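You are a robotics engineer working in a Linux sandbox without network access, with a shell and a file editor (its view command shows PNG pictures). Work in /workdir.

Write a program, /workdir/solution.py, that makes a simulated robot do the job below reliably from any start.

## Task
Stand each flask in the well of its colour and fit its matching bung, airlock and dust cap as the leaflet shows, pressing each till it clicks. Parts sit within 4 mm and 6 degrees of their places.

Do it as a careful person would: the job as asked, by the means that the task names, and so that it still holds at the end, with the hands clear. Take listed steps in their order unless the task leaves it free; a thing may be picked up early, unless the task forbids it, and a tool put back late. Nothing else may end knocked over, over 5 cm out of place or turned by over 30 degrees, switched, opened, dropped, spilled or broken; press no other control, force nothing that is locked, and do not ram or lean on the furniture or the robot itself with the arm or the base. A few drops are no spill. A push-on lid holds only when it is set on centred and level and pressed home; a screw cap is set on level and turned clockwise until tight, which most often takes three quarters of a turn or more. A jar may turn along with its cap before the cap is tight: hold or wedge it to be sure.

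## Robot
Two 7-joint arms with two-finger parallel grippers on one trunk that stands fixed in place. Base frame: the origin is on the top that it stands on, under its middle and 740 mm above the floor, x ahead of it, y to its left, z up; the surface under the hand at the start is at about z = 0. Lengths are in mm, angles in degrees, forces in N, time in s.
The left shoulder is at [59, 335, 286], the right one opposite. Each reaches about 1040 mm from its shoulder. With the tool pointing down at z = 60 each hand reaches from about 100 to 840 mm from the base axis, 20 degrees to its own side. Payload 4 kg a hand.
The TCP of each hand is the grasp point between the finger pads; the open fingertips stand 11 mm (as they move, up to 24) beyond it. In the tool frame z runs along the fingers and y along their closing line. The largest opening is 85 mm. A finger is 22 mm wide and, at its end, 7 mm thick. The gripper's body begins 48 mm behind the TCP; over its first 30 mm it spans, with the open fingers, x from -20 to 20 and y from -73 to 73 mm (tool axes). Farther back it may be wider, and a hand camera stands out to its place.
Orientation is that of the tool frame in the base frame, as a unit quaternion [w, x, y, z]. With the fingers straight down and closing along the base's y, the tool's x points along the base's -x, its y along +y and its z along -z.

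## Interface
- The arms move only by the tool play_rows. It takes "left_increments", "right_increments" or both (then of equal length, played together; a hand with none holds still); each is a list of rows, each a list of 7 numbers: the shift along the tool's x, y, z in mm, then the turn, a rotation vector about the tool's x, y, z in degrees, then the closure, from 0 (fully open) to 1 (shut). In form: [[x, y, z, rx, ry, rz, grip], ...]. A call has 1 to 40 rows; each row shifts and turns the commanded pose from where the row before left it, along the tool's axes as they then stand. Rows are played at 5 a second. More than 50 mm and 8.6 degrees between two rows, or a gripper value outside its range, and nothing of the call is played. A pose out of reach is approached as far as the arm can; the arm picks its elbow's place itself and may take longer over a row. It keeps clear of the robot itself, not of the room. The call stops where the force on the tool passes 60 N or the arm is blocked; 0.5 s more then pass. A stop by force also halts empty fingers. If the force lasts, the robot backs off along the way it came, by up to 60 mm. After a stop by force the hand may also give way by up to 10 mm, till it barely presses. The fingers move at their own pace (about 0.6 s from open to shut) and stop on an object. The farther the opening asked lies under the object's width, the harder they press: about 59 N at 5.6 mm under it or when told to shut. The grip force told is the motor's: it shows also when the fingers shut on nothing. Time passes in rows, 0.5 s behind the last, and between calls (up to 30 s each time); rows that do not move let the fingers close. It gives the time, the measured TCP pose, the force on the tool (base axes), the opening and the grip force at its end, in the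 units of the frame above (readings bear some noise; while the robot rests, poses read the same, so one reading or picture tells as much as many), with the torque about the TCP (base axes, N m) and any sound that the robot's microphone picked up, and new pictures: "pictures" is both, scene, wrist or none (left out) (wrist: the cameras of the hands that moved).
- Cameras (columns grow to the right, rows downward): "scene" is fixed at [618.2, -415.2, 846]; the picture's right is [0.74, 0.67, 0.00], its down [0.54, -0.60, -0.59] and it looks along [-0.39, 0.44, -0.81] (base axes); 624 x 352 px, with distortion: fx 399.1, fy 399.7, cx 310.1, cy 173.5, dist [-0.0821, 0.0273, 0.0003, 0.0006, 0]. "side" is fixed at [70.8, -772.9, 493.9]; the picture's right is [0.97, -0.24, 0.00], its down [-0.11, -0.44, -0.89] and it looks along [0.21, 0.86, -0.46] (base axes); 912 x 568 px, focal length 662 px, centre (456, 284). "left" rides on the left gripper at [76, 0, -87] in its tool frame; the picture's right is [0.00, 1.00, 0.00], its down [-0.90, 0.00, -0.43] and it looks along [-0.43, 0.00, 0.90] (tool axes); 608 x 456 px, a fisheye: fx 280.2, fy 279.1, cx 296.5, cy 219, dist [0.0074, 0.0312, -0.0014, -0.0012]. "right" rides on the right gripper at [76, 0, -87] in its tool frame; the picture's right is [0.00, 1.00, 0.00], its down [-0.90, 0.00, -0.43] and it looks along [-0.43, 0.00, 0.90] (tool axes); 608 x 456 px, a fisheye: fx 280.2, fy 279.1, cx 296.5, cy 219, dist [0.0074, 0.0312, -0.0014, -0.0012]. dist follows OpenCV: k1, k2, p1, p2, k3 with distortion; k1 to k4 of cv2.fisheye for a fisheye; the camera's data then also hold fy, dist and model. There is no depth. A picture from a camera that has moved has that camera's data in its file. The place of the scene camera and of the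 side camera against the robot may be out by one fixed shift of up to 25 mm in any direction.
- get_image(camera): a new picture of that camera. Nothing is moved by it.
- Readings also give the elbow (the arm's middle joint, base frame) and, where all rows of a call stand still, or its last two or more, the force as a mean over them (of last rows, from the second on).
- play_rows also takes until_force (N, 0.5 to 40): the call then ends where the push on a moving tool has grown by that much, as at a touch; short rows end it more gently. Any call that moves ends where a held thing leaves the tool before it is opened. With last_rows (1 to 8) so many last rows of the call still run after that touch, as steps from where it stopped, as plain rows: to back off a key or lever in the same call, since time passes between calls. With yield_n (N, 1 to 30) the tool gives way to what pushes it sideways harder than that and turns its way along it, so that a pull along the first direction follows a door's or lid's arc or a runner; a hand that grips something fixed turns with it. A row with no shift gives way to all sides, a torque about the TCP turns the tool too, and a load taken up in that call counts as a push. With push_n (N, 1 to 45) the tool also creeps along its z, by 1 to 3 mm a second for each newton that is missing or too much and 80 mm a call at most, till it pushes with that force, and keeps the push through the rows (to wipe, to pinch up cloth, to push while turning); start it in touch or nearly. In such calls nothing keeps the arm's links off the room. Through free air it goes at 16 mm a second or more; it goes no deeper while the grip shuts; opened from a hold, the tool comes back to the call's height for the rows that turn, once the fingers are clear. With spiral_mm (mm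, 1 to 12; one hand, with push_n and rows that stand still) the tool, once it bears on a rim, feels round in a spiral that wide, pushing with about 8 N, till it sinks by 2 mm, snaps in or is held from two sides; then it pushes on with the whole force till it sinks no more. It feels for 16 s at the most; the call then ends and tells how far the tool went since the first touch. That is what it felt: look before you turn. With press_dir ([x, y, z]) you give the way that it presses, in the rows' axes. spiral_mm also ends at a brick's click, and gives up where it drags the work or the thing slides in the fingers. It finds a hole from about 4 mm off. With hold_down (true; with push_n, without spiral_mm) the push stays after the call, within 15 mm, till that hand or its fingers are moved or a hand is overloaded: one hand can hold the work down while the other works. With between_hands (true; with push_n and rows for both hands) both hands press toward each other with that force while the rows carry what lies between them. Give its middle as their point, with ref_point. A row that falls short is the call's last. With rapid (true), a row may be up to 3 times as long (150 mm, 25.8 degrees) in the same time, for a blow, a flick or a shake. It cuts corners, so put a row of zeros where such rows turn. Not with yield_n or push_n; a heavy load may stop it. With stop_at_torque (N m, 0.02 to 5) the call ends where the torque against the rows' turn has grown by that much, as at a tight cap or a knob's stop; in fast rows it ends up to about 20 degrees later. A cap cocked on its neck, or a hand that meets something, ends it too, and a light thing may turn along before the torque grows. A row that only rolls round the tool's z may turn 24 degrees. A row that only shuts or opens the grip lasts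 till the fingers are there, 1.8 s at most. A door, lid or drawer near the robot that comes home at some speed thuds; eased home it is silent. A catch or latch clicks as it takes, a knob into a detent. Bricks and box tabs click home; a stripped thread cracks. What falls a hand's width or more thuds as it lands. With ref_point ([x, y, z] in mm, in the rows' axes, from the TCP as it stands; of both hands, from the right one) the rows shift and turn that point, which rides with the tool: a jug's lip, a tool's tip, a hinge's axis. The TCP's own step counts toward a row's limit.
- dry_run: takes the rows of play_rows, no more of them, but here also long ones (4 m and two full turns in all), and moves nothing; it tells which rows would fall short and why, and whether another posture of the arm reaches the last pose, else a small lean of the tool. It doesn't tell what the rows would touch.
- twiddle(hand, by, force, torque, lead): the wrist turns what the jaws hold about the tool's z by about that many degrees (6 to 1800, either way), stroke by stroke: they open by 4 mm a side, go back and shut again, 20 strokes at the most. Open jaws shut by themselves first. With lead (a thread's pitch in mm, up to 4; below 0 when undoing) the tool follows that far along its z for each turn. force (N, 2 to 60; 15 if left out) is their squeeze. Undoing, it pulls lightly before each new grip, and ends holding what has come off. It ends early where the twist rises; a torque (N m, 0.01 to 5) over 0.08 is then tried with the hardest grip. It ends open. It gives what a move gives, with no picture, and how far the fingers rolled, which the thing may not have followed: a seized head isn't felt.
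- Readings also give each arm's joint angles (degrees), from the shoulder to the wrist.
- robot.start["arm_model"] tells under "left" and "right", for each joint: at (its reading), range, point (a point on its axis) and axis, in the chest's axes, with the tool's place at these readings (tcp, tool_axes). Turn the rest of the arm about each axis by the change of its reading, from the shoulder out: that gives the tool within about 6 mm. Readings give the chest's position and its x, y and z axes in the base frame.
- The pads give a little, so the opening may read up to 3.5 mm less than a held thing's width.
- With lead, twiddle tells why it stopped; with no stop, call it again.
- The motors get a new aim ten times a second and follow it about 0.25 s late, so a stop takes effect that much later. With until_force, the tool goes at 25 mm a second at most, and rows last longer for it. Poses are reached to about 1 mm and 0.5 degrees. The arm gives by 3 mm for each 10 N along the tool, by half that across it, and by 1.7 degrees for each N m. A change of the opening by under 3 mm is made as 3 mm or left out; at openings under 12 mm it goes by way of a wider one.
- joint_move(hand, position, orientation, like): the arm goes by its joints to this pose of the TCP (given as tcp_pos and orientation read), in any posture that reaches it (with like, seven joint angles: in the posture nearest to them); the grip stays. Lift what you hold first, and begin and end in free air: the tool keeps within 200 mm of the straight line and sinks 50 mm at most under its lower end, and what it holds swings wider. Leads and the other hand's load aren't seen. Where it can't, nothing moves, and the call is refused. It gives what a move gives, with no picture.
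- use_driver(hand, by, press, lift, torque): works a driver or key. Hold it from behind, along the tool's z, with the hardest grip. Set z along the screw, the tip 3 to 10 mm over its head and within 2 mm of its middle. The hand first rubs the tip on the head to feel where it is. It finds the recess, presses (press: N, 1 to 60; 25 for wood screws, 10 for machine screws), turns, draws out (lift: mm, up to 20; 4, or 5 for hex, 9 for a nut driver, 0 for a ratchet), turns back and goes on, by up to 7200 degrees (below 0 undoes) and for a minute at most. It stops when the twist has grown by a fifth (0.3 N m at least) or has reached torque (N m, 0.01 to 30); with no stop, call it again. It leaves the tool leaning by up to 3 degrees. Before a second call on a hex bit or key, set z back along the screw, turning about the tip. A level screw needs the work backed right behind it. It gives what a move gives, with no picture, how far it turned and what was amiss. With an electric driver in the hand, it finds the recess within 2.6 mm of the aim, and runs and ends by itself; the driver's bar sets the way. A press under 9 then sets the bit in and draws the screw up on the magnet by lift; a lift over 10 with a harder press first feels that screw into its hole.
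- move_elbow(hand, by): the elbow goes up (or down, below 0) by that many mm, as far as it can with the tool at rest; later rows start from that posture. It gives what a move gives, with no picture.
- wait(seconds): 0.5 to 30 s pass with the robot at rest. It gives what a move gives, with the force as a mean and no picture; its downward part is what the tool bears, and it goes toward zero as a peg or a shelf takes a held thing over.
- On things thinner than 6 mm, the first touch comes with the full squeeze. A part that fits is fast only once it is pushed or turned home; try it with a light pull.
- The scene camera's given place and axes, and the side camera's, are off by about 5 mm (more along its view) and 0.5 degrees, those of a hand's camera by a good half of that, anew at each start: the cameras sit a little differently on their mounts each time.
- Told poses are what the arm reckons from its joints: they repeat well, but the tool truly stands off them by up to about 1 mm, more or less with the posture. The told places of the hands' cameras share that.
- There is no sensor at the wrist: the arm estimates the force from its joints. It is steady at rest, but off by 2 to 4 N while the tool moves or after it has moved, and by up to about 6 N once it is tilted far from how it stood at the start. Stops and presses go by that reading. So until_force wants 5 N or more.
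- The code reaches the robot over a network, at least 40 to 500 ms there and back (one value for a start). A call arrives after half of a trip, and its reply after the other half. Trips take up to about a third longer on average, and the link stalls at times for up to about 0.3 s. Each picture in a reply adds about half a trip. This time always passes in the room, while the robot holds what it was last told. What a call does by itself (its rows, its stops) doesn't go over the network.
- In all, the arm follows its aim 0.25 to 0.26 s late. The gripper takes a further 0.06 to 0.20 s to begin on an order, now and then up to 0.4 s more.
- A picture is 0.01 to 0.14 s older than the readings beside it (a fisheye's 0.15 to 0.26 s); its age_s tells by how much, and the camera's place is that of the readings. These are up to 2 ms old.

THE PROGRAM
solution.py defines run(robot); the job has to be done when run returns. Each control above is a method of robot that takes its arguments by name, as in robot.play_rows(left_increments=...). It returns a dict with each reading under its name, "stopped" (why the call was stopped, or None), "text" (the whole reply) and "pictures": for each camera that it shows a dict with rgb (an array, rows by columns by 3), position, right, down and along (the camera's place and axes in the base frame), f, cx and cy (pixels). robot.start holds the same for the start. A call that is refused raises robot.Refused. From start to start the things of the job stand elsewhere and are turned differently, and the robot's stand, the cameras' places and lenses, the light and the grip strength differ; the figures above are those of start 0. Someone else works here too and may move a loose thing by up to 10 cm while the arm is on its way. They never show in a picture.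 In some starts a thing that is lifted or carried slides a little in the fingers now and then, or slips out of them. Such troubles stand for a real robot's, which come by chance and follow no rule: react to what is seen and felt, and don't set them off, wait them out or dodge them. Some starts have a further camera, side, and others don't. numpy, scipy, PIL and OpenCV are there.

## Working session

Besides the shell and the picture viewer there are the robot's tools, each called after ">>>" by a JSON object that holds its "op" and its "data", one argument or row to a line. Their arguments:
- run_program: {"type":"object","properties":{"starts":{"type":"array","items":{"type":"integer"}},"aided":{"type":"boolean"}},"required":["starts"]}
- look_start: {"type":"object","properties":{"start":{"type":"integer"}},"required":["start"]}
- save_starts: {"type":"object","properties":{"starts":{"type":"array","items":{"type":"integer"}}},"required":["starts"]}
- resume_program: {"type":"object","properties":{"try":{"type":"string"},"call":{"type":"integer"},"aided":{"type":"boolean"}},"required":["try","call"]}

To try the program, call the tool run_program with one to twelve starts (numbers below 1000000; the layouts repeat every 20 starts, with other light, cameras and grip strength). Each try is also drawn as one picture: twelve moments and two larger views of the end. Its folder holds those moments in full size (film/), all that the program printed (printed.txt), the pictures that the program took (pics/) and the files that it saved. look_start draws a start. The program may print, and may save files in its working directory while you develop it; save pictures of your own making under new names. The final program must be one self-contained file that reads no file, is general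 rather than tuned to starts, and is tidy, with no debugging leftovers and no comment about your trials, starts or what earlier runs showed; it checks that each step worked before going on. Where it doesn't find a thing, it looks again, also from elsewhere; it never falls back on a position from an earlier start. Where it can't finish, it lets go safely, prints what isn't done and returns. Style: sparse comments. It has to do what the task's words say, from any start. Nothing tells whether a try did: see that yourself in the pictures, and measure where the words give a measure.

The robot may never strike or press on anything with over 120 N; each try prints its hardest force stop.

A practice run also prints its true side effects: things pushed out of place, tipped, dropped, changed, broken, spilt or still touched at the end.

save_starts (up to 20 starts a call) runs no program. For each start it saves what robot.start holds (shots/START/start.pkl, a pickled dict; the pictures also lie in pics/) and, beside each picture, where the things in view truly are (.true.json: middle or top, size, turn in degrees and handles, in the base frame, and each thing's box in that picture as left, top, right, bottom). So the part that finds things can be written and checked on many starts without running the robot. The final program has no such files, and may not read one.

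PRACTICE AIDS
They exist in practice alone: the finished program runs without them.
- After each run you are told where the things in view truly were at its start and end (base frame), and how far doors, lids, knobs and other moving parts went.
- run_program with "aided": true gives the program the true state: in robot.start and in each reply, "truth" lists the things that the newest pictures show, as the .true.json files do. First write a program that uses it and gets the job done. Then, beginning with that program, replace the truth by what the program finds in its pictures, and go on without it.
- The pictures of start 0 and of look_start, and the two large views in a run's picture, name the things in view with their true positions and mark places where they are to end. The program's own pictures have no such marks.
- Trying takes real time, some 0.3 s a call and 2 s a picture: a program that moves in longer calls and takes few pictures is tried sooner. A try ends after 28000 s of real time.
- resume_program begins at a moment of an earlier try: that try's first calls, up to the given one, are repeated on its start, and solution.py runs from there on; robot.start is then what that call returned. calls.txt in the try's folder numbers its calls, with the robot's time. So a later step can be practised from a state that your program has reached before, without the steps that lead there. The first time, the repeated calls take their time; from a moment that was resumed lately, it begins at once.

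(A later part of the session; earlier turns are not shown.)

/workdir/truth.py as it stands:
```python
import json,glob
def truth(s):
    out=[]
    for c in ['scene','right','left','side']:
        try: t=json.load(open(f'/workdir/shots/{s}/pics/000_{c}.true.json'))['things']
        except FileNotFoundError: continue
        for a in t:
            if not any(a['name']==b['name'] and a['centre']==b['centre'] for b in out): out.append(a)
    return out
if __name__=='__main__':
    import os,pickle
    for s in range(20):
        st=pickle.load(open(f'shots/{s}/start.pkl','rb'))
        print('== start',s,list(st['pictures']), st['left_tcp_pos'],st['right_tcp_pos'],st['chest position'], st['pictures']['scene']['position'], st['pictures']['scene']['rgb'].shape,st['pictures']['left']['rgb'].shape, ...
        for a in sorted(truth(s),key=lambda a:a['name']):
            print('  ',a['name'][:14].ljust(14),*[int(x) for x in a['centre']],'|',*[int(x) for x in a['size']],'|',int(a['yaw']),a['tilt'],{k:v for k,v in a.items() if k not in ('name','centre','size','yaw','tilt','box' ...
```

View /workdir/a.png

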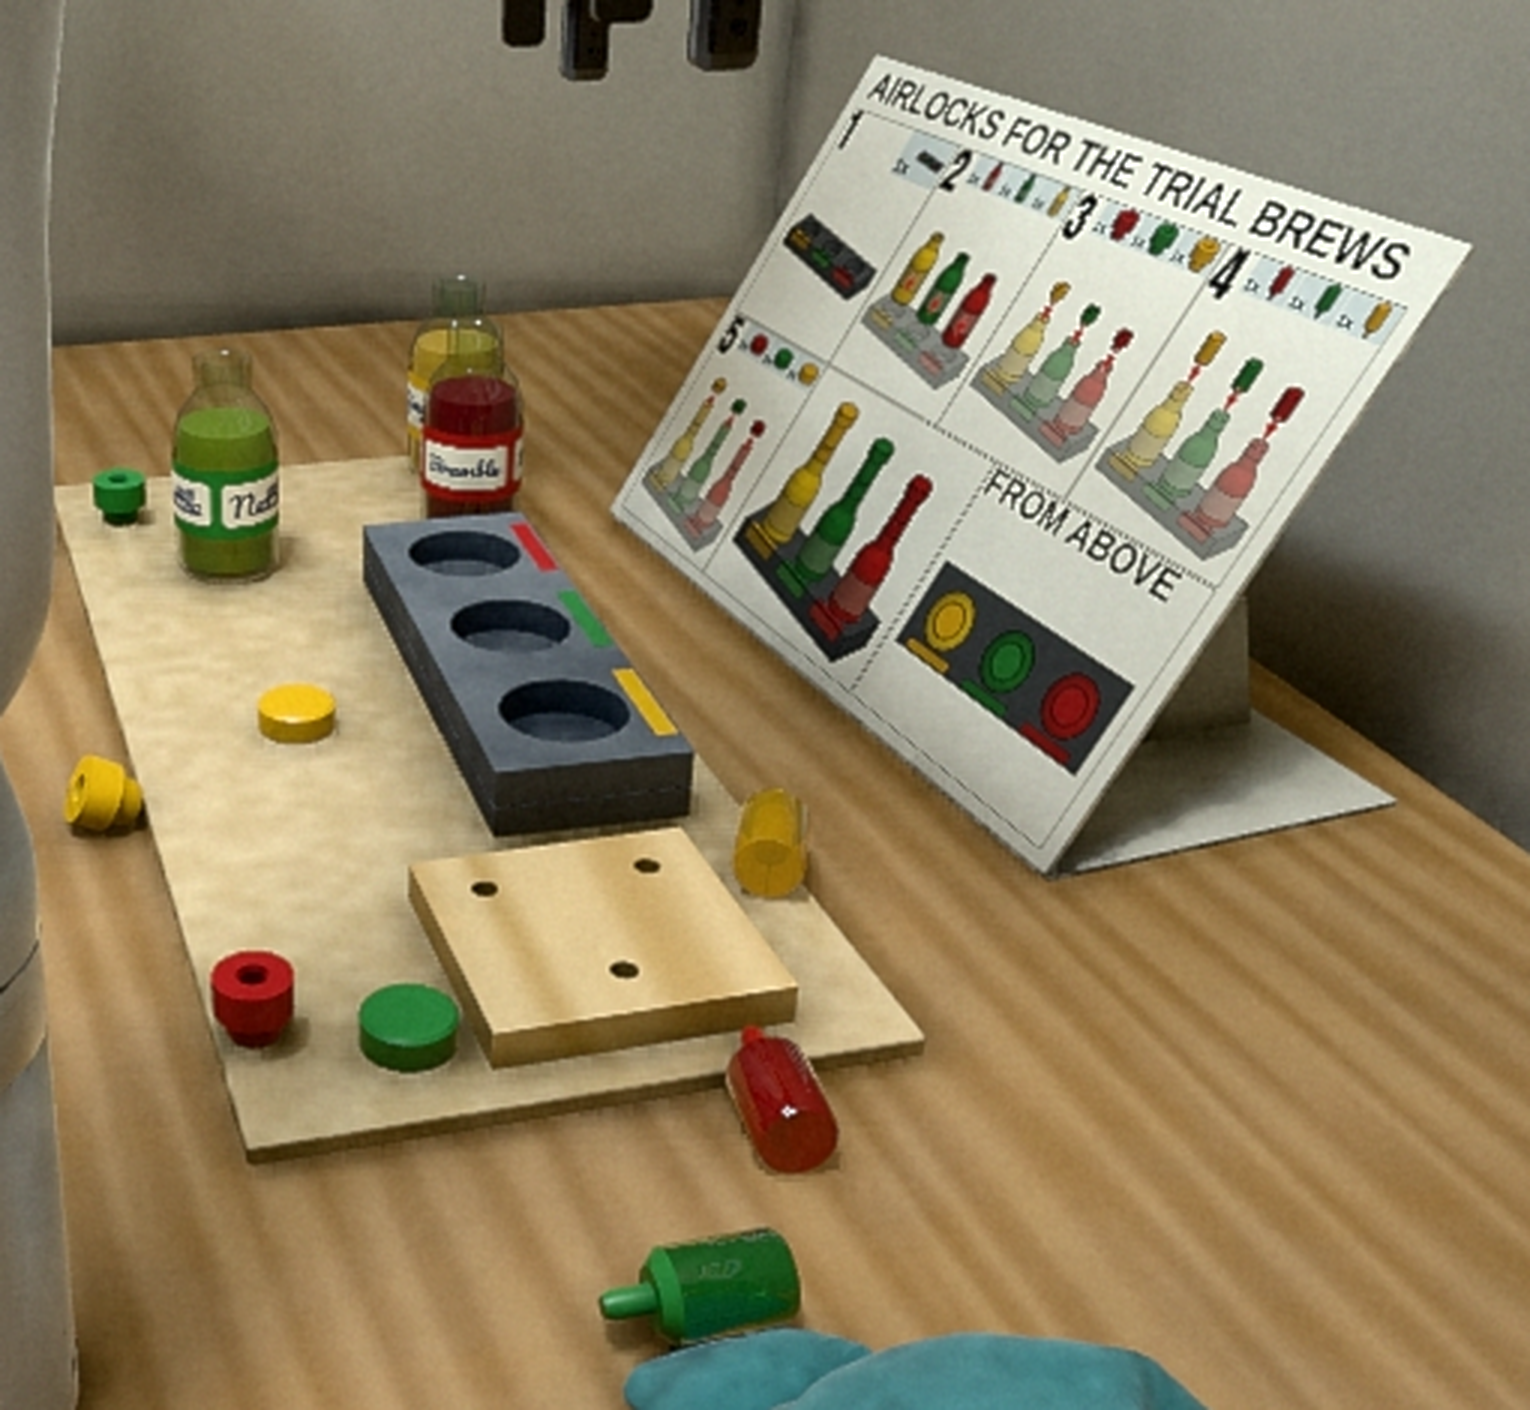

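```bash
cd /workdir; sed -i "s/\*\[int(x) for x in a\['size'\]\],'|',int(a\['yaw'\]),a\['tilt'\]/*([int(x) for x in a.get('size',[])] if a['name'].split()[-1] not in ('flask','bung','airlock','cap','leaflet','stand') else []),int(a.get('yaw',999)),a.get('tilt')/; s/\*\[int(x) for x in a\['centre'\]\]/*[int(x) for x in a.get('centre',[])]/" truth.py; sed -i "s/a\['centre'\]==b\['centre'\]/a.get('centre')==b.get('centre')/" truth.py;  python3 truth.py
```

```text
== start 0 ['scene', 'right', 'left', 'side'] [422.1, 182.3, 299.0] [357.8, -116.9, 361.7] [0.1, 0.1, 285.9] [ 618.2 -415.2  846. ] (352, 624, 3) (456, 608, 3) 280.2
   airlock        428 -125 24 | -29 90 
   airlock        296 -354 15 | -90 90 
   airlock        363 -269 15 | 172 90 
   airlock leafle 617 62 133 | -85 0 
   airlock parts  305 60 13 | 620 260 26 -90 0 
   bramble flask  408 249 70 | 92 0 
   dust cap       257 39 16 | -126 0 
   dust cap       245 -206 16 | -176 0 
   dust cap       81 -33 7 | 98 0 
   ginger flask   424 335 70 | 53 0 
   nettle flask   260 230 70 | 38 0 
   rubber bung    158 -13 14 | 66 63 
   rubber bung    210 306 23 | 119 0 
   rubber bung    190 -188 23 | 119 0 
   slate flask st 367 50 27 | 88 0 
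== start 1 ['scene', 'right', 'left', 'side'] [437.0, 143.3, 353.0] [488.1, -238.9, 292.7] [-0.1, -0.2, 285.6] [ 493.7 -894.8 1026.6] (352, 624, 3) (456, 608, 3) 280.2
   airlock        437 -188 24 | -61 89 
   airlock        330 -255 40 | -90 0 
   airlock        308 -383 15 | 86 90 
   airlock leafle 622 72 133 | -83 0 
   airlock parts  305 10 13 | 620 260 26 -90 0 
   bramble flask  498 211 58 | 80 51 
   dust cap       193 -97 16 | 77 0 
   dust cap       180 -266 16 | 31 0 
   dust cap       119 -31 7 | -132 0 
   ginger flask   319 275 70 | 85 0 
   nettle flask   212 191 70 | -70 0 
   rubber bung    121 -182 14 | -55 0 
   rubber bung    246 34 23 | -9 0 
   rubber bung    211 284 23 | 55 0 
   slate flask st 389 9 27 | -73 0 
   teal t-shirt   308 -539 35 | 999 None {'corners': [[360.0, -625.0, 59.0], [405.0, -542.0, 31.0], [291.0, -416.0, 5.0], [194.0, -509.0, 3.0]], 'top_z': 103.0, 'own_corners': [[333.0, -599.0, 1.0], [286.0, -548.0, 1.0], [319.0, -433.0, 1.0], [348.0, -515.0, 1.0]], 'lies_open': 0.17, 'neck': [330.0, -523.0, 77.0]}
== start 2 ['scene', 'right', 'left', 'side'] [365.6, 87.2, 341.7] [471.7, -271.1, 349.9] [-0.1, 0.2, 285.9] [ 394.6 -618.2  726.1] (352, 624, 3) (456, 608, 3) 280.2
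   airlock        388 -132 24 | 93 90 
   airlock        236 -277 24 | 175 90 
   airlock        417 -217 24 | 43 90 
   airlock leafle 622 44 133 | -85 0 
   airlock parts  305 10 13 | 620 260 26 -90 0 
   bramble flask  422 227 70 | 37 0 
   dust cap       92 -112 7 | 163 0 
   dust cap       169 -285 14 | 146 23 
   dust cap       115 -29 7 | 76 0 
   ginger flask   220 309 70 | -165 0 
   nettle flask   326 265 70 | -21 0 
   rubber bung    245 -186 23 | -95 0 
   rubber bung    313 182 23 | -16 0 
   rubber bung    182 201 23 | 79 0 
   slate flask st 339 46 27 | 28 0 
   teal t-shirt   308 -539 35 | 999 None {'corners': [[360.0, -625.0, 59.0], [405.0, -542.0, 31.0], [291.0, -416.0, 5.0], [194.0, -509.0, 3.0]], 'top_z': 103.0, 'own_corners': [[333.0, -599.0, 1.0], [286.0, -548.0, 1.0], [319.0, -433.0, 1.0], [348.0, -515.0, 1.0]], 'lies_open': 0.17, 'neck': [330.0, -523.0, 77.0]}
== start 3 ['scene', 'right', 'left', 'side'] [456.7, 52.2, 365.2] [511.4, -363.3, 286.5] [0.0, -0.1, 285.7] [ -656.3 -1050.9  1108.9] (352, 624, 3) (456, 608, 3) 280.2
   airlock        475 -165 15 | -21 90 
   airlock        412 -220 24 | -8 90 
   airlock        400 -294 24 | 84 90 
   airlock leafle 635 28 133 | -86 0 
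   airlock parts  305 10 13 | 620 260 26 -90 0 
   bramble flask  390 199 70 | -112 0 
   dust cap       144 -102 7 | -127 0 
   dust cap       214 -274 16 | -117 0 
   dust cap       56 -193 7 | -179 0 
   ginger flask   289 315 70 | 134 0 
   nettle flask   86 248 27 | 87 92 
   rubber bung    232 -58 23 | -76 0 
   rubber bung    177 1 23 | -170 0 
   rubber bung    256 156 23 | -71 0 
   slate flask st 340 10 27 | -90 0 
   teal t-shirt   308 -539 35 | 999 None {'corners': [[360.0, -625.0, 59.0], [405.0, -542.0, 31.0], [291.0, -416.0, 5.0], [194.0, -509.0, 3.0]], 'top_z': 103.0, 'own_corners': [[333.0, -599.0, 1.0], [286.0, -548.0, 1.0], [319.0, -433.0, 1.0], [348.0, -515.0, 1.0]], 'lies_open': 0.17, 'neck': [330.0, -523.0, 77.0]}
== start 4 ['scene', 'right', 'left', 'side'] [476.5, 261.4, 326.5] [451.8, -86.6, 332.2] [-0.0, -0.1, 286.0] [-160.3 -382.7  762.2] (352, 624, 3) (456, 608, 3) 280.2
   airlock        402 -149 15 | -33 90 
   airlock        357 -207 24 | -45 90 
   airlock        244 -146 40 | -92 0 
   airlock leafle 562 83 133 | -92 0 
   airlock parts  261 53 13 | 620 260 26 -92 0 
   bramble flask  323 251 70 | -92 0 
   dust cap       212 35 16 | -177 0 
   dust cap       349 -259 16 | -175 0 
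   dust cap       70 106 7 | 159 0 
   ginger flask   357 358 70 | 36 0 
   nettle flask   192 346 70 | -175 0 
   rubber bung    72 -56 14 | -137 0 
   rubber bung    175 187 23 | 153 0 
   rubber bung    151 95 23 | 45 0 
   slate flask st 296 52 27 | -92 0 
== start 5 ['scene', 'right', 'left', 'side'] [450.4, 91.9, 267.2] [454.6, -297.8, 283.3] [-0.0, 0.2, 285.8] [-114.4 -484.3  814.2] (352, 624, 3) (456, 608, 3) 280.2
   airlock        497 -107 15 | 30 90 
   airlock        243 -303 24 | -43 89 
   airlock        209 -311 21 | -17 104 
   airlock leafle 624 114 133 | -98 0 
   airlock parts  305 10 13 | 620 260 26 -90 0 
   bramble flask  510 156 53 | 93 60 
   dust cap       149 -39 7 | -44 0 
   dust cap       217 -240 16 | -90 0 
   dust cap       135 -165 7 | 151 0 
   ginger flask   334 302 70 | 78 0 
   nettle flask   190 234 70 | 108 0 
   rubber bung    224 -75 23 | -123 0 
   rubber bung    238 39 23 | -36 0 
   rubber bung    161 146 14 | 19 63 
   slate flask st 340 10 27 | -90 0 
   teal t-shirt   308 -539 35 | 999 None {'corners': [[360.0, -625.0, 59.0], [405.0, -542.0, 31.0], [291.0, -416.0, 5.0], [194.0, -509.0, 3.0]], 'top_z': 103.0, 'own_corners': [[333.0, -599.0, 1.0], [286.0, -548.0, 1.0], [319.0, -433.0, 1.0], [348.0, -515.0, 1.0]], 'lies_open': 0.17, 'neck': [330.0, -523.0, 77.0]}
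== start 6 ['scene', 'right', 'left', 'side'] [445.3, 114.9, 332.9] [481.0, -253.7, 336.2] [0.1, -0.1, 285.9] [-599.8 -649.7  784.8] (352, 624, 3) (456, 608, 3) 280.2
   airlock        484 -18 15 | -27 90 
   airlock        418 -295 24 | 95 91 
   airlock        330 -317 15 | 158 90 
   airlock leafle 615 46 133 | -94 0 
   airlock parts  305 10 13 | 620 260 26 -90 0 
   bramble flask  337 208 70 | 170 0 
   dust cap       127 -83 7 | 18 0 
   dust cap       240 -270 16 | -123 0 
   dust cap       258 -69 16 | 178 0 
   ginger flask   231 314 70 | 56 0 
   nettle flask   390 306 70 | -54 0 
   rubber bung    73 -210 14 | -156 0 
   rubber bung    240 185 23 | -54 0 
   rubber bung    158 59 14 | 31 63 
   slate flask st 340 10 27 | -90 0 
== start 7 ['scene', 'right', 'left', 'side'] [434.8, 150.1, 343.0] [469.5, -274.2, 356.7] [0.1, 0.0, 285.6] [  437.7 -1071.4   805.2] (352, 624, 3) (456, 608, 3) 280.2
   airlock        404 -151 24 | -30 90 
   airlock        382 -414 15 | -100 90 
   airlock        277 49 24 | -142 90 
   airlock leafle 610 76 133 | -96 0 
   airlock parts  312 14 13 | 620 260 26 -92 0 
   bramble flask  411 227 70 | -80 0 
   dust cap       194 -188 16 | -174 0 
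   dust cap       165 -256 13 | 13 21 
   dust cap       113 -115 7 | -81 0 
   ginger flask   268 313 70 | -74 0 
   nettle flask   196 215 70 | -35 0 
   rubber bung    198 -36 23 | -171 0 
   rubber bung    207 63 23 | -50 0 
   rubber bung    306 179 23 | 89 0 
   slate flask st 393 31 27 | 86 0 
   teal t-shirt   308 -539 35 | 999 None {'corners': [[360.0, -625.0, 59.0], [405.0, -542.0, 31.0], [291.0, -416.0, 5.0], [194.0, -509.0, 3.0]], 'top_z': 103.0, 'own_corners': [[333.0, -599.0, 1.0], [286.0, -548.0, 1.0], [319.0, -433.0, 1.0], [348.0, -515.0, 1.0]], 'lies_open': 0.17, 'neck': [330.0, -523.0, 77.0]}
== start 8 ['scene', 'right', 'left', 'side'] [363.3, 97.8, 355.7] [505.9, -398.6, 330.0] [0.0, 0.1, 285.8] [ 196.  -806.7  626.2] (352, 624, 3) (456, 608, 3) 280.2
   airlock        420 -48 24 | -83 90 
   airlock        526 -230 15 | 178 90 
   airlock        412 -282 24 | 93 90 
   airlock leafle 597 123 133 | -91 0 
   airlock parts  305 10 13 | 620 260 26 -90 0 
   bramble flask  325 199 70 | 83 0 
   dust cap       201 -215 16 | 114 0 
   dust cap       257 -304 15 | -158 27 
   dust cap       204 -104 16 | -54 0 
   ginger flask   412 303 70 | 34 0 
   nettle flask   178 298 70 | 64 0 
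   rubber bung    106 -55 14 | -61 0 
   rubber bung    149 15 15 | -87 90 
   rubber bung    224 123 23 | -142 0 
   slate flask st 340 10 27 | -90 0 
   teal t-shirt   308 -539 35 | 999 None {'corners': [[360.0, -625.0, 59.0], [405.0, -542.0, 31.0], [291.0, -416.0, 5.0], [194.0, -509.0, 3.0]], 'top_z': 103.0, 'own_corners': [[333.0, -599.0, 1.0], [286.0, -548.0, 1.0], [319.0, -433.0, 1.0], [348.0, -515.0, 1.0]], 'lies_open': 0.17, 'neck': [330.0, -523.0, 77.0]}
== start 9 ['scene', 'right', 'left', 'side'] [502.4, 205.8, 286.8] [445.6, -113.9, 318.8] [0.1, -0.1, 285.9] [-105.2 -344.3  899.6] (352, 624, 3) (456, 608, 3) 280.2
   airlock        431 -123 24 | -11 90 
   airlock        417 -209 24 | -138 90 
   airlock        242 -170 24 | 154 90 
   airlock leafle 600 51 133 | -84 0 
   airlock parts  317 61 13 | 620 260 26 -92 0 
   bramble flask  390 262 70 | 9 0 
   dust cap       119 15 7 | -16 0 
   dust cap       228 -232 16 | -47 0 
   dust cap       241 -33 16 | -135 0 
   ginger flask   411 457 27 | 176 92 
   nettle flask   210 327 70 | 79 0 
   rubber bung    121 -70 14 | -142 0 
   rubber bung    269 149 23 | 25 0 
   rubber bung    165 176 16 | 86 90 
   slate flask st 352 60 27 | -92 0 
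== start 10 ['scene', 'right', 'left', 'side'] [449.2, 99.3, 291.9] [464.6, -281.4, 356.1] [-0.0, 0.1, 285.9] [  199.6 -1051.2   859.3] (352, 624, 3) (456, 608, 3) 280.2
   airlock        429 -133 24 | 65 89 
   airlock        367 -414 15 | -90 90 
   airlock        422 -225 24 | -21 90 
   airlock leafle 613 -55 133 | -92 0 
   airlock parts  305 10 13 | 620 260 26 -90 0 
   bramble flask  363 230 70 | -26 0 
   dust cap       207 -155 16 | -114 0 
   dust cap       191 -229 16 | 119 0 
   dust cap       103 -17 7 | 136 0 
   ginger flask   254 399 27 | -6 92 
   nettle flask   238 3 70 | -175 0 
   rubber bung    124 -151 14 | 148 0 
   rubber bung    240 140 23 | -157 0 
   rubber bung    190 77 23 | 34 0 
   slate flask st 340 10 27 | -90 0 
   teal t-shirt   309 -539 35 | 999 None {'corners': [[360.0, -625.0, 59.0], [405.0, -542.0, 31.0], [291.0, -416.0, 5.0], [194.0, -509.0, 3.0]], 'top_z': 103.0, 'own_corners': [[333.0, -599.0, 1.0], [286.0, -548.0, 1.0], [319.0, -433.0, 1.0], [348.0, -515.0, 1.0]], 'lies_open': 0.17, 'neck': [330.0, -523.0, 77.0]}
== start 11 ['scene', 'right', 'left', 'side'] [402.8, 221.4, 309.6] [450.0, -94.3, 272.9] [0.2, -0.0, 285.8] [ 247.2 -692.9  611.4] (352, 624, 3) (456, 608, 3) 280.2
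   airlock        437 230 24 | 0 111 
   airlock        188 -154 24 | 142 90 
   airlock        361 -316 15 | -99 90 
   airlock leafle 608 57 133 | -87 0 
   airlock parts  305 110 13 | 620 260 26 -90 0 
   bramble flask  321 313 70 | -50 0 
   dust cap       207 -59 16 | -27 0 
   dust cap       285 -205 15 | -1 26 
   dust cap       108 10 7 | 128 0 
   ginger flask   340 407 70 | -161 0 
   nettle flask   231 359 70 | 3 0 
   rubber bung    68 76 14 | 73 0 
   rubber bung    243 231 23 | 2 0 
   rubber bung    177 119 23 | 76 0 
   slate flask st 340 110 27 | -90 0 
   teal t-shirt   309 -439 35 | 999 None {'corners': [[360.0, -525.0, 59.0], [405.0, -442.0, 31.0], [291.0, -316.0, 5.0], [194.0, -409.0, 3.0]], 'top_z': 103.0, 'own_corners': [[333.0, -499.0, 1.0], [286.0, -448.0, 1.0], [319.0, -333.0, 1.0], [348.0, -415.0, 1.0]], 'lies_open': 0.17, 'neck': [330.0, -423.0, 77.0]}
== start 12 ['scene', 'right', 'left', 'side'] [437.6, 141.5, 345.1] [438.1, -322.1, 308.9] [-0.1, 0.1, 285.8] [-286.6 -377.3  746.7] (352, 624, 3) (456, 608, 3) 280.2
   airlock        502 -147 15 | -158 90 
   airlock        210 -249 24 | 171 90 
   airlock        407 -235 24 | 175 90 
   airlock leafle 621 -72 133 | -96 0 
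   airlock parts  305 10 13 | 620 260 26 -90 0 
   bramble flask  426 202 70 | 109 0 
   dust cap       138 -147 7 | 155 0 
   dust cap       165 -239 13 | 70 20 
   dust cap       260 -123 16 | -99 0 
   ginger flask   309 308 70 | 14 0 
   nettle flask   225 210 70 | -90 0 
   rubber bung    135 -22 14 | 65 0 
   rubber bung    194 111 23 | 151 0 
   rubber bung    208 333 14 | -157 63 
   slate flask st 340 10 27 | -90 0 
   teal t-shirt   308 -539 35 | 999 None {'corners': [[360.0, -625.0, 59.0], [405.0, -542.0, 31.0], [291.0, -416.0, 5.0], [194.0, -509.0, 3.0]], 'top_z': 103.0, 'own_corners': [[333.0, -599.0, 1.0], [286.0, -548.0, 1.0], [319.0, -433.0, 1.0], [348.0, -515.0, 1.0]], 'lies_open': 0.17, 'neck': [330.0, -523.0, 77.0]}
== start 13 ['scene', 'right', 'left', 'side'] [445.6, 114.8, 331.4] [472.5, -268.2, 302.3] [0.1, 0.0, 285.7] [ 417.3 -643.2  740.3] (352, 624, 3) (456, 608, 3) 280.2
   airlock        430 -77 24 | 117 89 
   airlock        247 -368 15 | 70 90 
   airlock        423 -282 24 | -110 91 
   airlock leafle 623 82 133 | -90 0 
   airlock parts  305 10 13 | 620 260 26 -90 0 
   bramble flask  392 226 70 | 119 0 
   dust cap       169 -172 14 | 19 25 
   dust cap       217 -240 16 | -90 0 
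   dust cap       235 -34 16 | 50 0 
   ginger flask   287 312 70 | 45 0 
   nettle flask   93 144 27 | -94 92 
   rubber bung    114 -106 14 | -130 0 
   rubber bung    412 300 23 | 177 0 
   rubber bung    208 39 23 | 12 0 
   slate flask st 340 10 27 | -90 0 
   teal t-shirt   308 -539 35 | 999 None {'corners': [[360.0, -625.0, 59.0], [405.0, -542.0, 31.0], [291.0, -416.0, 5.0], [194.0, -509.0, 3.0]], 'top_z': 103.0, 'own_corners': [[333.0, -599.0, 1.0], [286.0, -548.0, 1.0], [319.0, -433.0, 1.0], [348.0, -515.0, 1.0]], 'lies_open': 0.17, 'neck': [330.0, -523.0, 77.0]}
== start 14 ['scene', 'right', 'left', 'side'] [459.0, -20.8, 366.5] [347.2, -302.2, 366.5] [-0.1, -0.1, 285.9] [-186.7 -306.6  879.1] (352, 624, 3) (456, 608, 3) 280.2
   airlock        365 -232 24 | -28 90 
   airlock        204 -265 24 | 170 90 
   airlock        376 -320 24 | -23 91 
   airlock leafle 520 -122 133 | -93 0 
   airlock parts  262 -34 13 | 620 260 26 -90 0 
   bramble flask  349 163 70 | -113 0 
   dust cap       205 -163 16 | -177 0 
   dust cap       233 -343 16 | -6 0 
   dust cap       31 -201 7 | 126 0 
   ginger flask   264 368 27 | 8 92 
   nettle flask   45 136 27 | 86 92 
   rubber bung    81 -107 14 | 135 0 
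   rubber bung    204 101 23 | -146 0 
   rubber bung    216 6 23 | 56 0 
   slate flask st 297 -34 27 | -90 0 
   teal t-shirt   259 -589 35 | 999 None {'corners': [[310.0, -675.0, 59.0], [356.0, -592.0, 31.0], [241.0, -466.0, 5.0], [144.0, -559.0, 3.0]], 'top_z': 103.0, 'own_corners': [[283.0, -649.0, 1.0], [236.0, -598.0, 1.0], [270.0, -483.0, 1.0], [298.0, -564.0, 1.0]], 'lies_open': 0.17, 'neck': [280.0, -573.0, 77.0]}
== start 15 ['scene', 'right', 'left', 'side'] [354.5, 126.1, 366.1] [417.4, -192.7, 323.8] [0.0, 0.0, 285.9] [  471.6 -1056.6   788.5] (352, 624, 3) (456, 608, 3) 280.2
   airlock        520 -125 15 | 27 90 
   airlock        530 -201 15 | 35 90 
   airlock        313 -381 15 | 80 90 
   airlock leafle 638 -29 133 | -89 0 
   airlock parts  305 10 13 | 620 260 26 -90 0 
   bramble flask  523 207 27 | 97 92 
   dust cap       252 -28 16 | 19 0 
   dust cap       240 -239 16 | 82 0 
   dust cap       82 -151 7 | -91 0 
   ginger flask   356 306 70 | -67 0 
   nettle flask   189 290 70 | 70 0 
   rubber bung    130 -56 14 | -166 0 
   rubber bung    305 214 23 | -88 0 
   rubber bung    223 113 23 | -135 0 
   slate flask st 340 10 27 | -90 0 
== start 16 ['scene', 'right', 'left', 'side'] [447.2, 106.4, 299.3] [421.1, -344.4, 273.0] [0.1, 0.0, 285.6] [ 294.1 -702.5  609.5] (352, 624, 3) (456, 608, 3) 280.2
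   airlock        422 53 24 | 129 90 
   airlock        245 -308 24 | -112 89 
   airlock        447 -270 24 | -11 91 
   airlock leafle 606 -87 133 | -95 0 
   airlock parts  312 8 13 | 620 260 26 -86 0 
   bramble flask  389 217 70 | 98 0 
   dust cap       208 -190 16 | -167 0 
   dust cap       372 -304 15 | 159 26 
   dust cap       95 -103 7 | -154 0 
   ginger flask   189 302 70 | -11 0 
   nettle flask   187 198 70 | 83 0 
   rubber bung    240 -111 23 | 128 0 
   rubber bung    356 303 23 | 79 0 
   rubber bung    187 10 23 | 3 0 
   slate flask st 347 10 27 | -86 0 
   teal t-shirt   308 -539 35 | 999 None {'corners': [[360.0, -625.0, 59.0], [405.0, -542.0, 31.0], [291.0, -416.0, 5.0], [194.0, -509.0, 3.0]], 'top_z': 103.0, 'own_corners': [[333.0, -599.0, 1.0], [286.0, -548.0, 1.0], [319.0, -433.0, 1.0], [348.0, -515.0, 1.0]], 'lies_open': 0.17, 'neck': [330.0, -523.0, 77.0]}
== start 17 ['scene', 'right', 'left', 'side'] [437.7, 140.3, 263.3] [481.9, -251.0, 313.4] [-0.0, 0.1, 285.9] [ 584.5 -683.7  628.2] (352, 624, 3) (456, 608, 3) 280.2
   airlock        392 -144 24 | 74 90 
   airlock        384 -371 15 | 94 90 
   airlock        280 -328 15 | 174 90 
   airlock leafle 616 -58 133 | -90 0 
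   airlock parts  315 13 13 | 620 260 26 -89 0 
   bramble flask  422 213 70 | 30 0 
   dust cap       116 -173 7 | -121 0 
   dust cap       179 -227 13 | 107 21 
   dust cap       107 -68 7 | -138 0 
   ginger flask   214 183 70 | 13 0 
   nettle flask   211 276 70 | -133 0 
   rubber bung    206 -45 23 | 103 0 
   rubber bung    234 112 23 | -89 0 
   rubber bung    398 349 15 | -2 90 
   slate flask st 350 13 27 | -89 0 
   teal t-shirt   308 -539 35 | 999 None {'corners': [[360.0, -625.0, 59.0], [405.0, -542.0, 31.0], [291.0, -416.0, 5.0], [194.0, -509.0, 3.0]], 'top_z': 103.0, 'own_corners': [[333.0, -599.0, 1.0], [286.0, -548.0, 1.0], [319.0, -433.0, 1.0], [348.0, -515.0, 1.0]], 'lies_open': 0.17, 'neck': [330.0, -523.0, 77.0]}
== start 18 ['scene', 'right', 'left', 'side'] [449.6, 95.3, 283.9] [472.2, -269.0, 316.1] [0.1, 0.0, 285.8] [-192.3 -366.3  924.7] (352, 624, 3) (456, 608, 3) 280.2
   airlock        434 -8 24 | 115 89 
   airlock        375 -427 15 | -75 90 
   airlock        198 -229 24 | 140 90 
   airlock leafle 612 39 133 | -98 0 
   airlock parts  305 10 13 | 620 260 26 -90 0 
   bramble flask  360 210 70 | -90 0 
   dust cap       222 -181 16 | 175 0 
   dust cap       440 -248 14 | 34 26 
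   dust cap       248 -85 16 | 119 0 
   ginger flask   397 400 28 | -5 90 
   nettle flask   108 78 27 | -78 92 
   rubber bung    127 -55 14 | -61 0 
   rubber bung    316 296 23 | -97 0 
   rubber bung    191 291 23 | -19 0 
   slate flask st 340 10 27 | -90 0 
   teal t-shirt   309 -539 35 | 999 None {'corners': [[360.0, -625.0, 59.0], [406.0, -541.0, 31.0], [291.0, -416.0, 5.0], [194.0, -509.0, 3.0]], 'top_z': 103.0, 'own_corners': [[333.0, -599.0, 1.0], [286.0, -548.0, 1.0], [320.0, -433.0, 1.0], [348.0, -514.0, 1.0]], 'lies_open': 0.17, 'neck': [330.0, -523.0, 77.0]}
== start 19 ['scene', 'right', 'left', 'side'] [418.1, 533.1, 317.1] [374.9, -32.7, 332.3] [0.0, -0.0, 285.8] [ 617.8 -445.1  706.7] (352, 624, 3) (456, 608, 3) 280.2
   airlock        354 -36 37 | -170 30 
   airlock        428 -139 24 | 178 90 
   airlock        353 -225 15 | -95 90 
   airlock leafle 607 62 133 | -93 0 
   airlock parts  311 121 13 | 620 260 26 -91 0 
   bramble flask  403 324 70 | -35 0 
   dust cap       220 -57 16 | -91 0 
   dust cap       227 150 16 | 162 0 
   dust cap       106 60 7 | 29 0 
   ginger flask   254 415 70 | -97 0 
   nettle flask   223 240 70 | 60 0 
   rubber bung    208 68 23 | -101 0 
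   rubber bung    303 325 23 | 100 0 
   rubber bung    190 320 23 | -24 0 
   slate flask st 346 121 27 | -91 0 
```

```bash
cd /workdir; cat > mont.py <<'E'
import sys
from PIL import Image, ImageDraw
def mont(files,out,cols,scale=1.0,crop=None,labels=None):
    ims=[Image.open(f).convert('RGB') for f in files]
    if crop: ims=[i.crop(crop) for i in ims]
    w,h=int(ims[0].width*scale),int(ims[0].height*scale)
    rows=(len(ims)+cols-1)//cols
    M=Image.new('RGB',(w*cols,h*rows))
    for k,i in enumerate(ims):
        i=i.resize((w,h),Image.LANCZOS)
        ImageDraw.Draw(i).text((4,4),labels[k] if labels else files[k][-30:],fill=(0,255,255))
        M.paste(i,((k%cols)*w,(k//cols)*h))
    M.save(out)
if __name__=='__main__':
    mont(sys.argv[4:],sys.argv[1],int(sys.argv[2]),float(sys.argv[3]))
E
python3 mont.py a.png 2 1 shots/{1,2,3,5,8,11}/pics/000_side.png; python3 mont.py b.png 3 1 shots/{1,2,3,5,7,8,11,14,19}/pics/000_left.png
```

```text
(no output)
```

View /workdir/a.png

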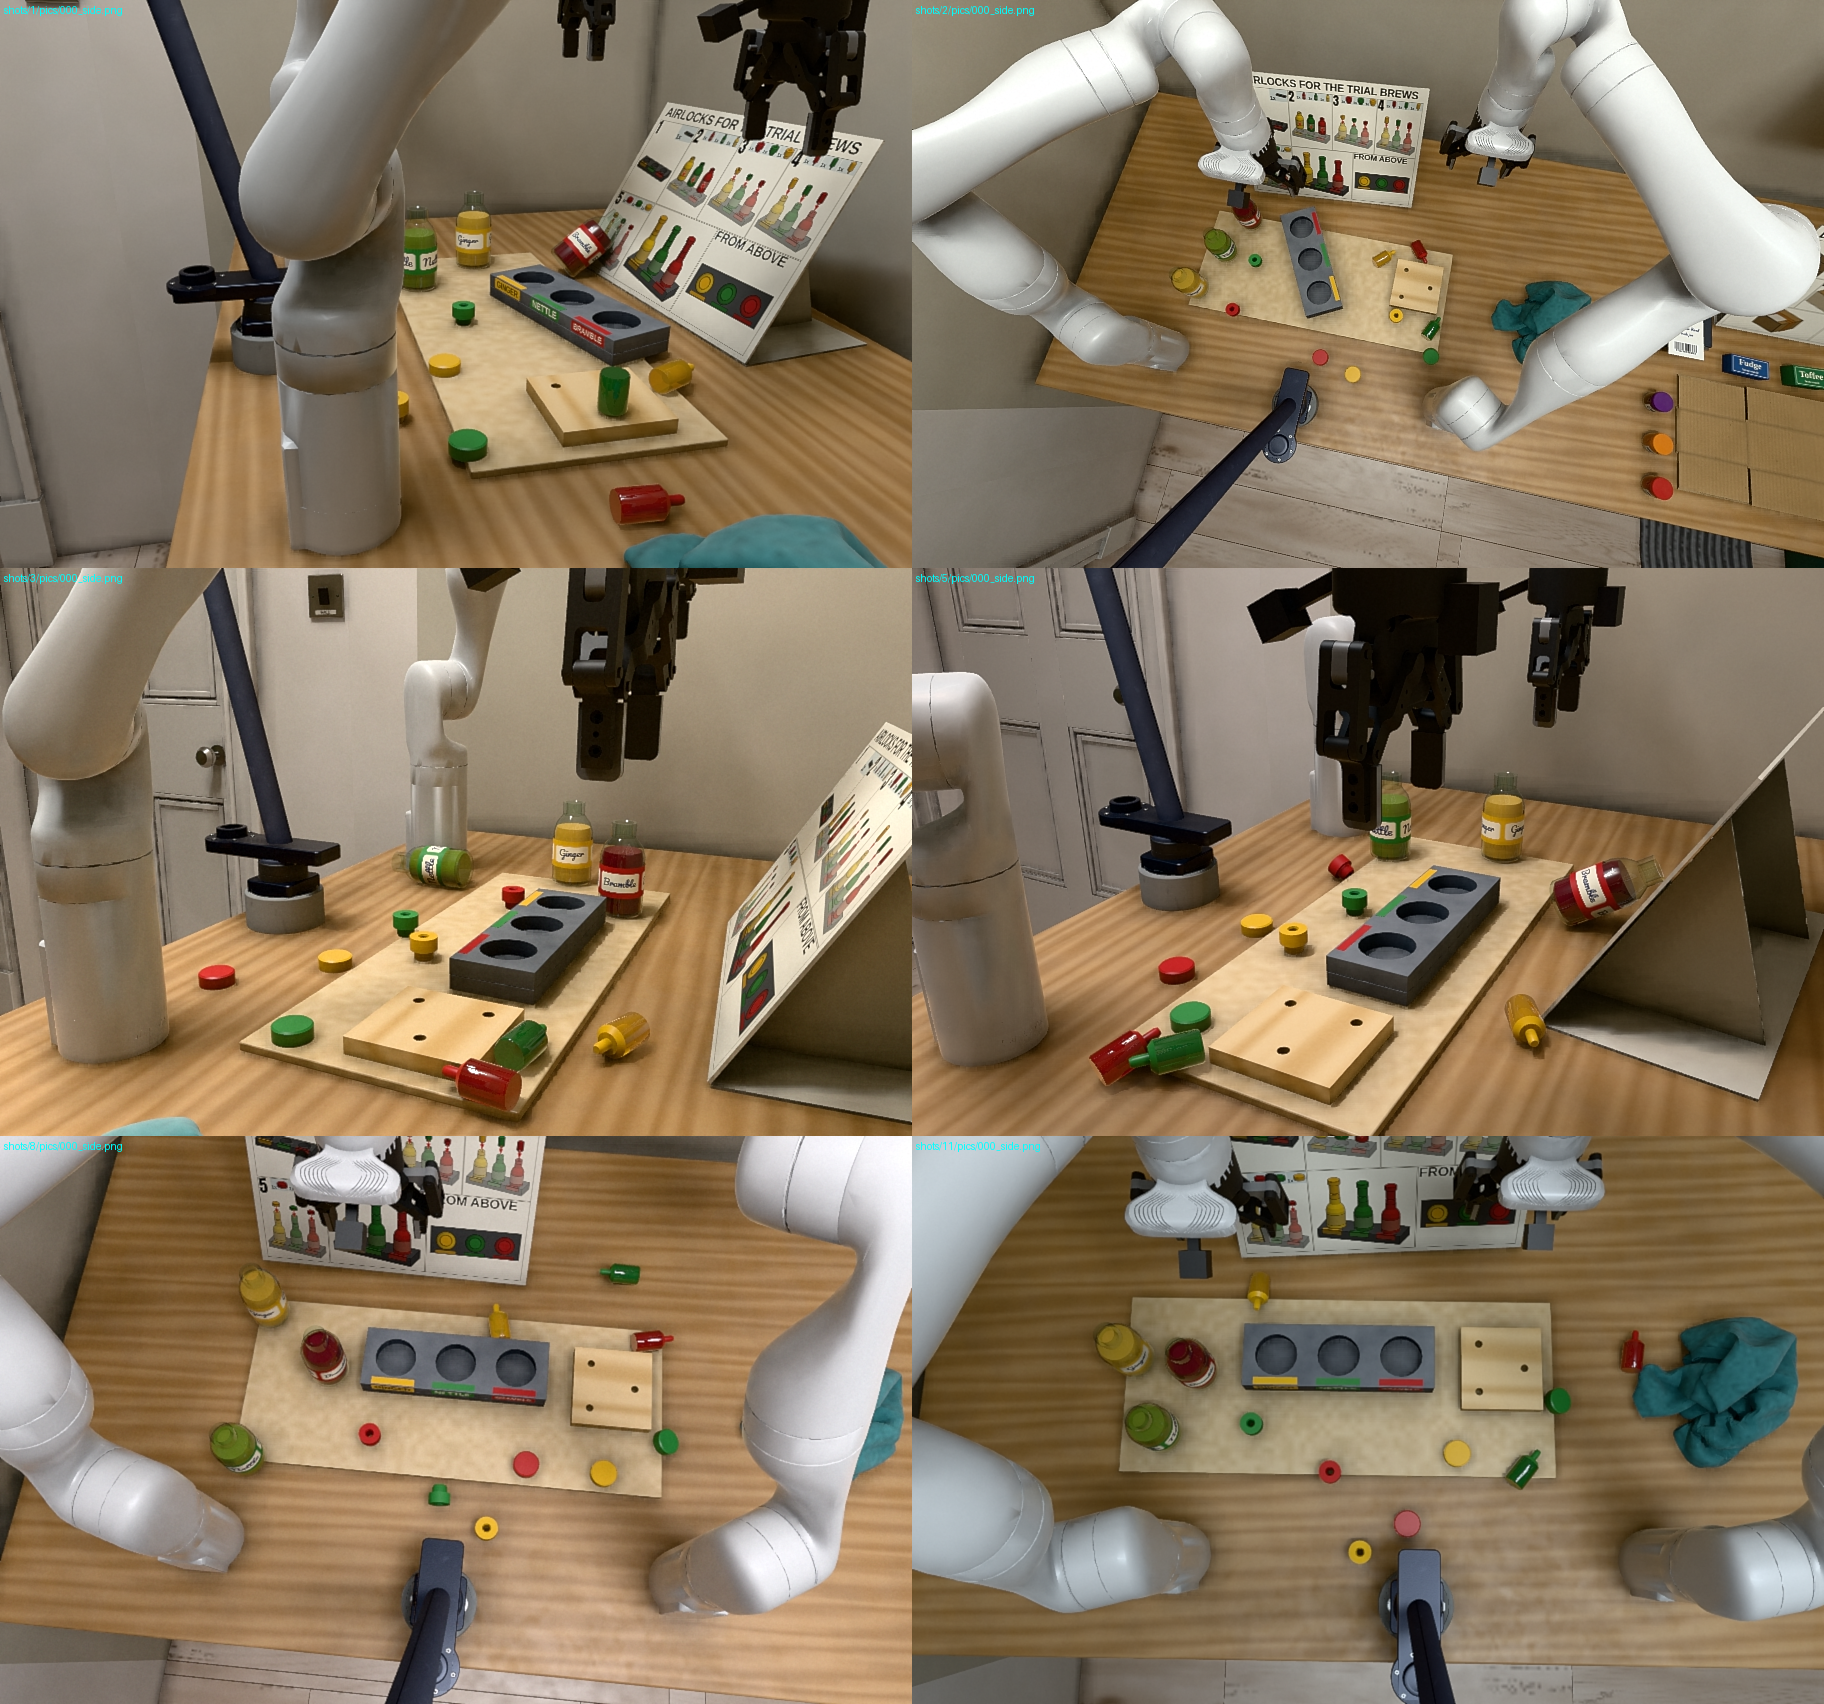

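View /workdir/b.png

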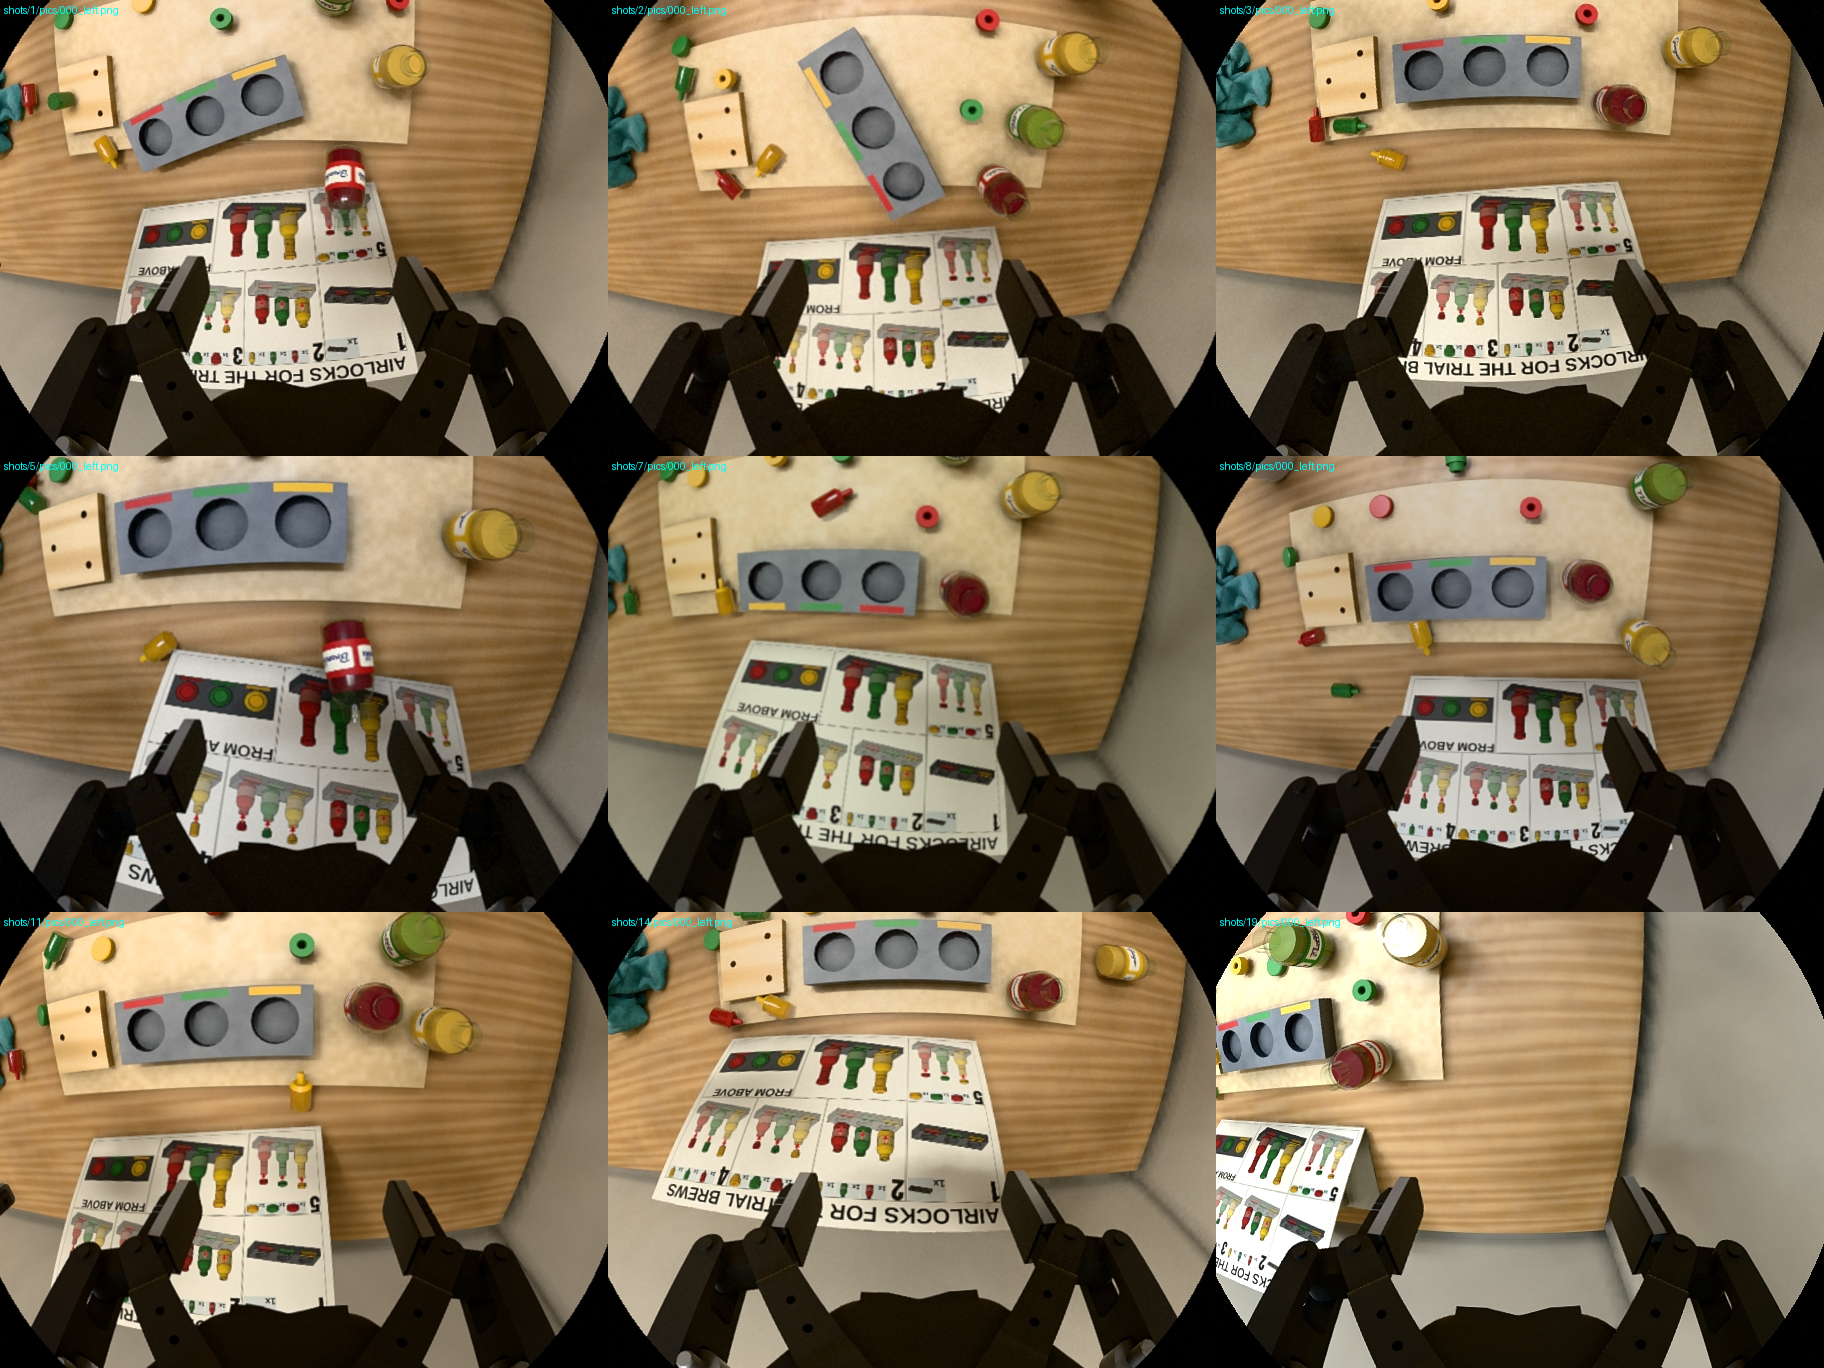

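```bash
mkdir -p /workdir/dev; cd /workdir; cat > dev/basic.py <<'E'
import numpy as np, pickle, time
from scipy.spatial.transform import Rotation as Rot
def unit(v):
    v=np.asarray(v,float); return v/np.linalg.norm(v)
def pose(r,h):
    q=r[h+'_orientation']; return np.array(r[h+'_tcp_pos'],float), Rot.from_quat([q[1],q[2],q[3],q[0]]).as_matrix()
def frame(z,y):
    z=unit(z); y=unit(np.asarray(y,float)-z*np.dot(y,z)); return np.column_stack([np.cross(y,z),y,z])
def down(yaw=0,tilt=0):
    # yaw 0: camera on robot side; tilt>0: tool leans so that it points away from the camera side
    return Rot.from_euler('z',yaw,degrees=True).as_matrix()@Rot.from_euler('y',-tilt,degrees=True).as_matrix()@np.diag([-1.,1,-1])
class Bot:
    def __init__(s,robot):
        s.robot=robot; s.r=robot.start; s.g={'left':0,'right':0}; s.log=[]
    def rows(s,h,p,R,step=40,g=None):
        p0,R0=pose(s.r,h); p=np.asarray(p,float)
        rv=Rot.from_matrix(R0.T@R).as_rotvec()
        n=int(max(1,np.ceil(np.linalg.norm(p-p0)/step),np.ceil(np.degrees(np.linalg.norm(rv))/8)))
        out=[];Ri=R0
        for i in range(n):
            out.append([*(Ri.T@(p-p0)/n),*np.degrees(rv/n),s.g[h]]); Ri=Ri@Rot.from_rotvec(rv/n).as_matrix()
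        return [[float(x) for x in r] for r in out]
    def go(s,h,p,R=None,step=40,settle=1,**k):
        if R is None: R=pose(s.r,h)[1]
        rows=s.rows(h,p,R,step)+[[0,0,0,0,0,0,s.g[h]]]*settle
        while rows:
            s.r=s.robot.play_rows(**{h+'_increments':rows[:40]},**k); rows=rows[40:]
            if s.r['stopped']: break
        q,Q=pose(s.r,h)
        print('go',h,np.round(p,1),'err',np.round(q-p,1),round(np.degrees(Rot.from_matrix(Q.T@R).magnitude()),2),'F',s.r[h+'_force'],'t',s.r['time_s'],s.r['stopped'],s.r[h+'_joint angles'])
        return s.r
    def grip(s,h,w):
        s.g[h]=float(np.clip(1-w/85,0,1))
        s.r=s.robot.play_rows(**{h+'_increments':[[0,0,0,0,0,0,s.g[h]]]*2})
        print('grip',h,w,s.r[h+'_opening'],s.r[h+'_gripper_force'],s.r['time_s'])
    def snap(s,c,tag=''):
        r=s.robot.get_image(camera=c)
        s.log.append(dict(tag=tag,cam=c,pic=r['pictures'][c],truth=r.get('truth'),r={k:v for k,v in s.r.items() if k not in('pictures','truth')}))
        return r
    def save(s): pickle.dump(s.log,open('log.pkl','wb'))
    def lookat(s,h,pt,dist,yaw=0,tilt=0,off=-15):
        R=down(yaw,tilt); a=np.radians(25.5+off)
        d=R@np.array([-np.sin(a),0,np.cos(a)])
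        return s.go(h,np.asarray(pt)-d*dist-R@np.array([76,0,-87.]),R)
E
cat > dev/e1.py <<'E'
def run(robot):
    b=Bot(robot)
    r=b.snap('right'); print(r['text']); print(r.keys())
    print(robot.dry_run(left_increments=[[0,0,100,0,0,0,0]]))
    print(robot.dry_run(left_increments=[[-900,0,100,0,0,0,0]]))
    b.go('left',[350,400,350]); print(b.r['text'])
    for w in (60,40,20,0,85): b.grip('right',w); b.snap('right','w%d'%w)
    for pt in ([296,-354,15],[363,-269,15],[428,-125,24],[210,-195,20],[257,39,16],[367,50,45]):
        b.lookat('right',pt,170); b.snap('right')
    b.go('right',[300,-100,250])
    b.lookat('right',[158,-13,14],170,yaw=60); b.snap('right')
    b.go('right',[350,-300,300],down())
    for pt in ([260,230,100],[415,290,100]):
        b.lookat('left',pt,190,yaw=-30); b.snap('left')
    b.save()
E
cat dev/basic.py dev/e1.py > solution.py
```

```text
(no output)
```

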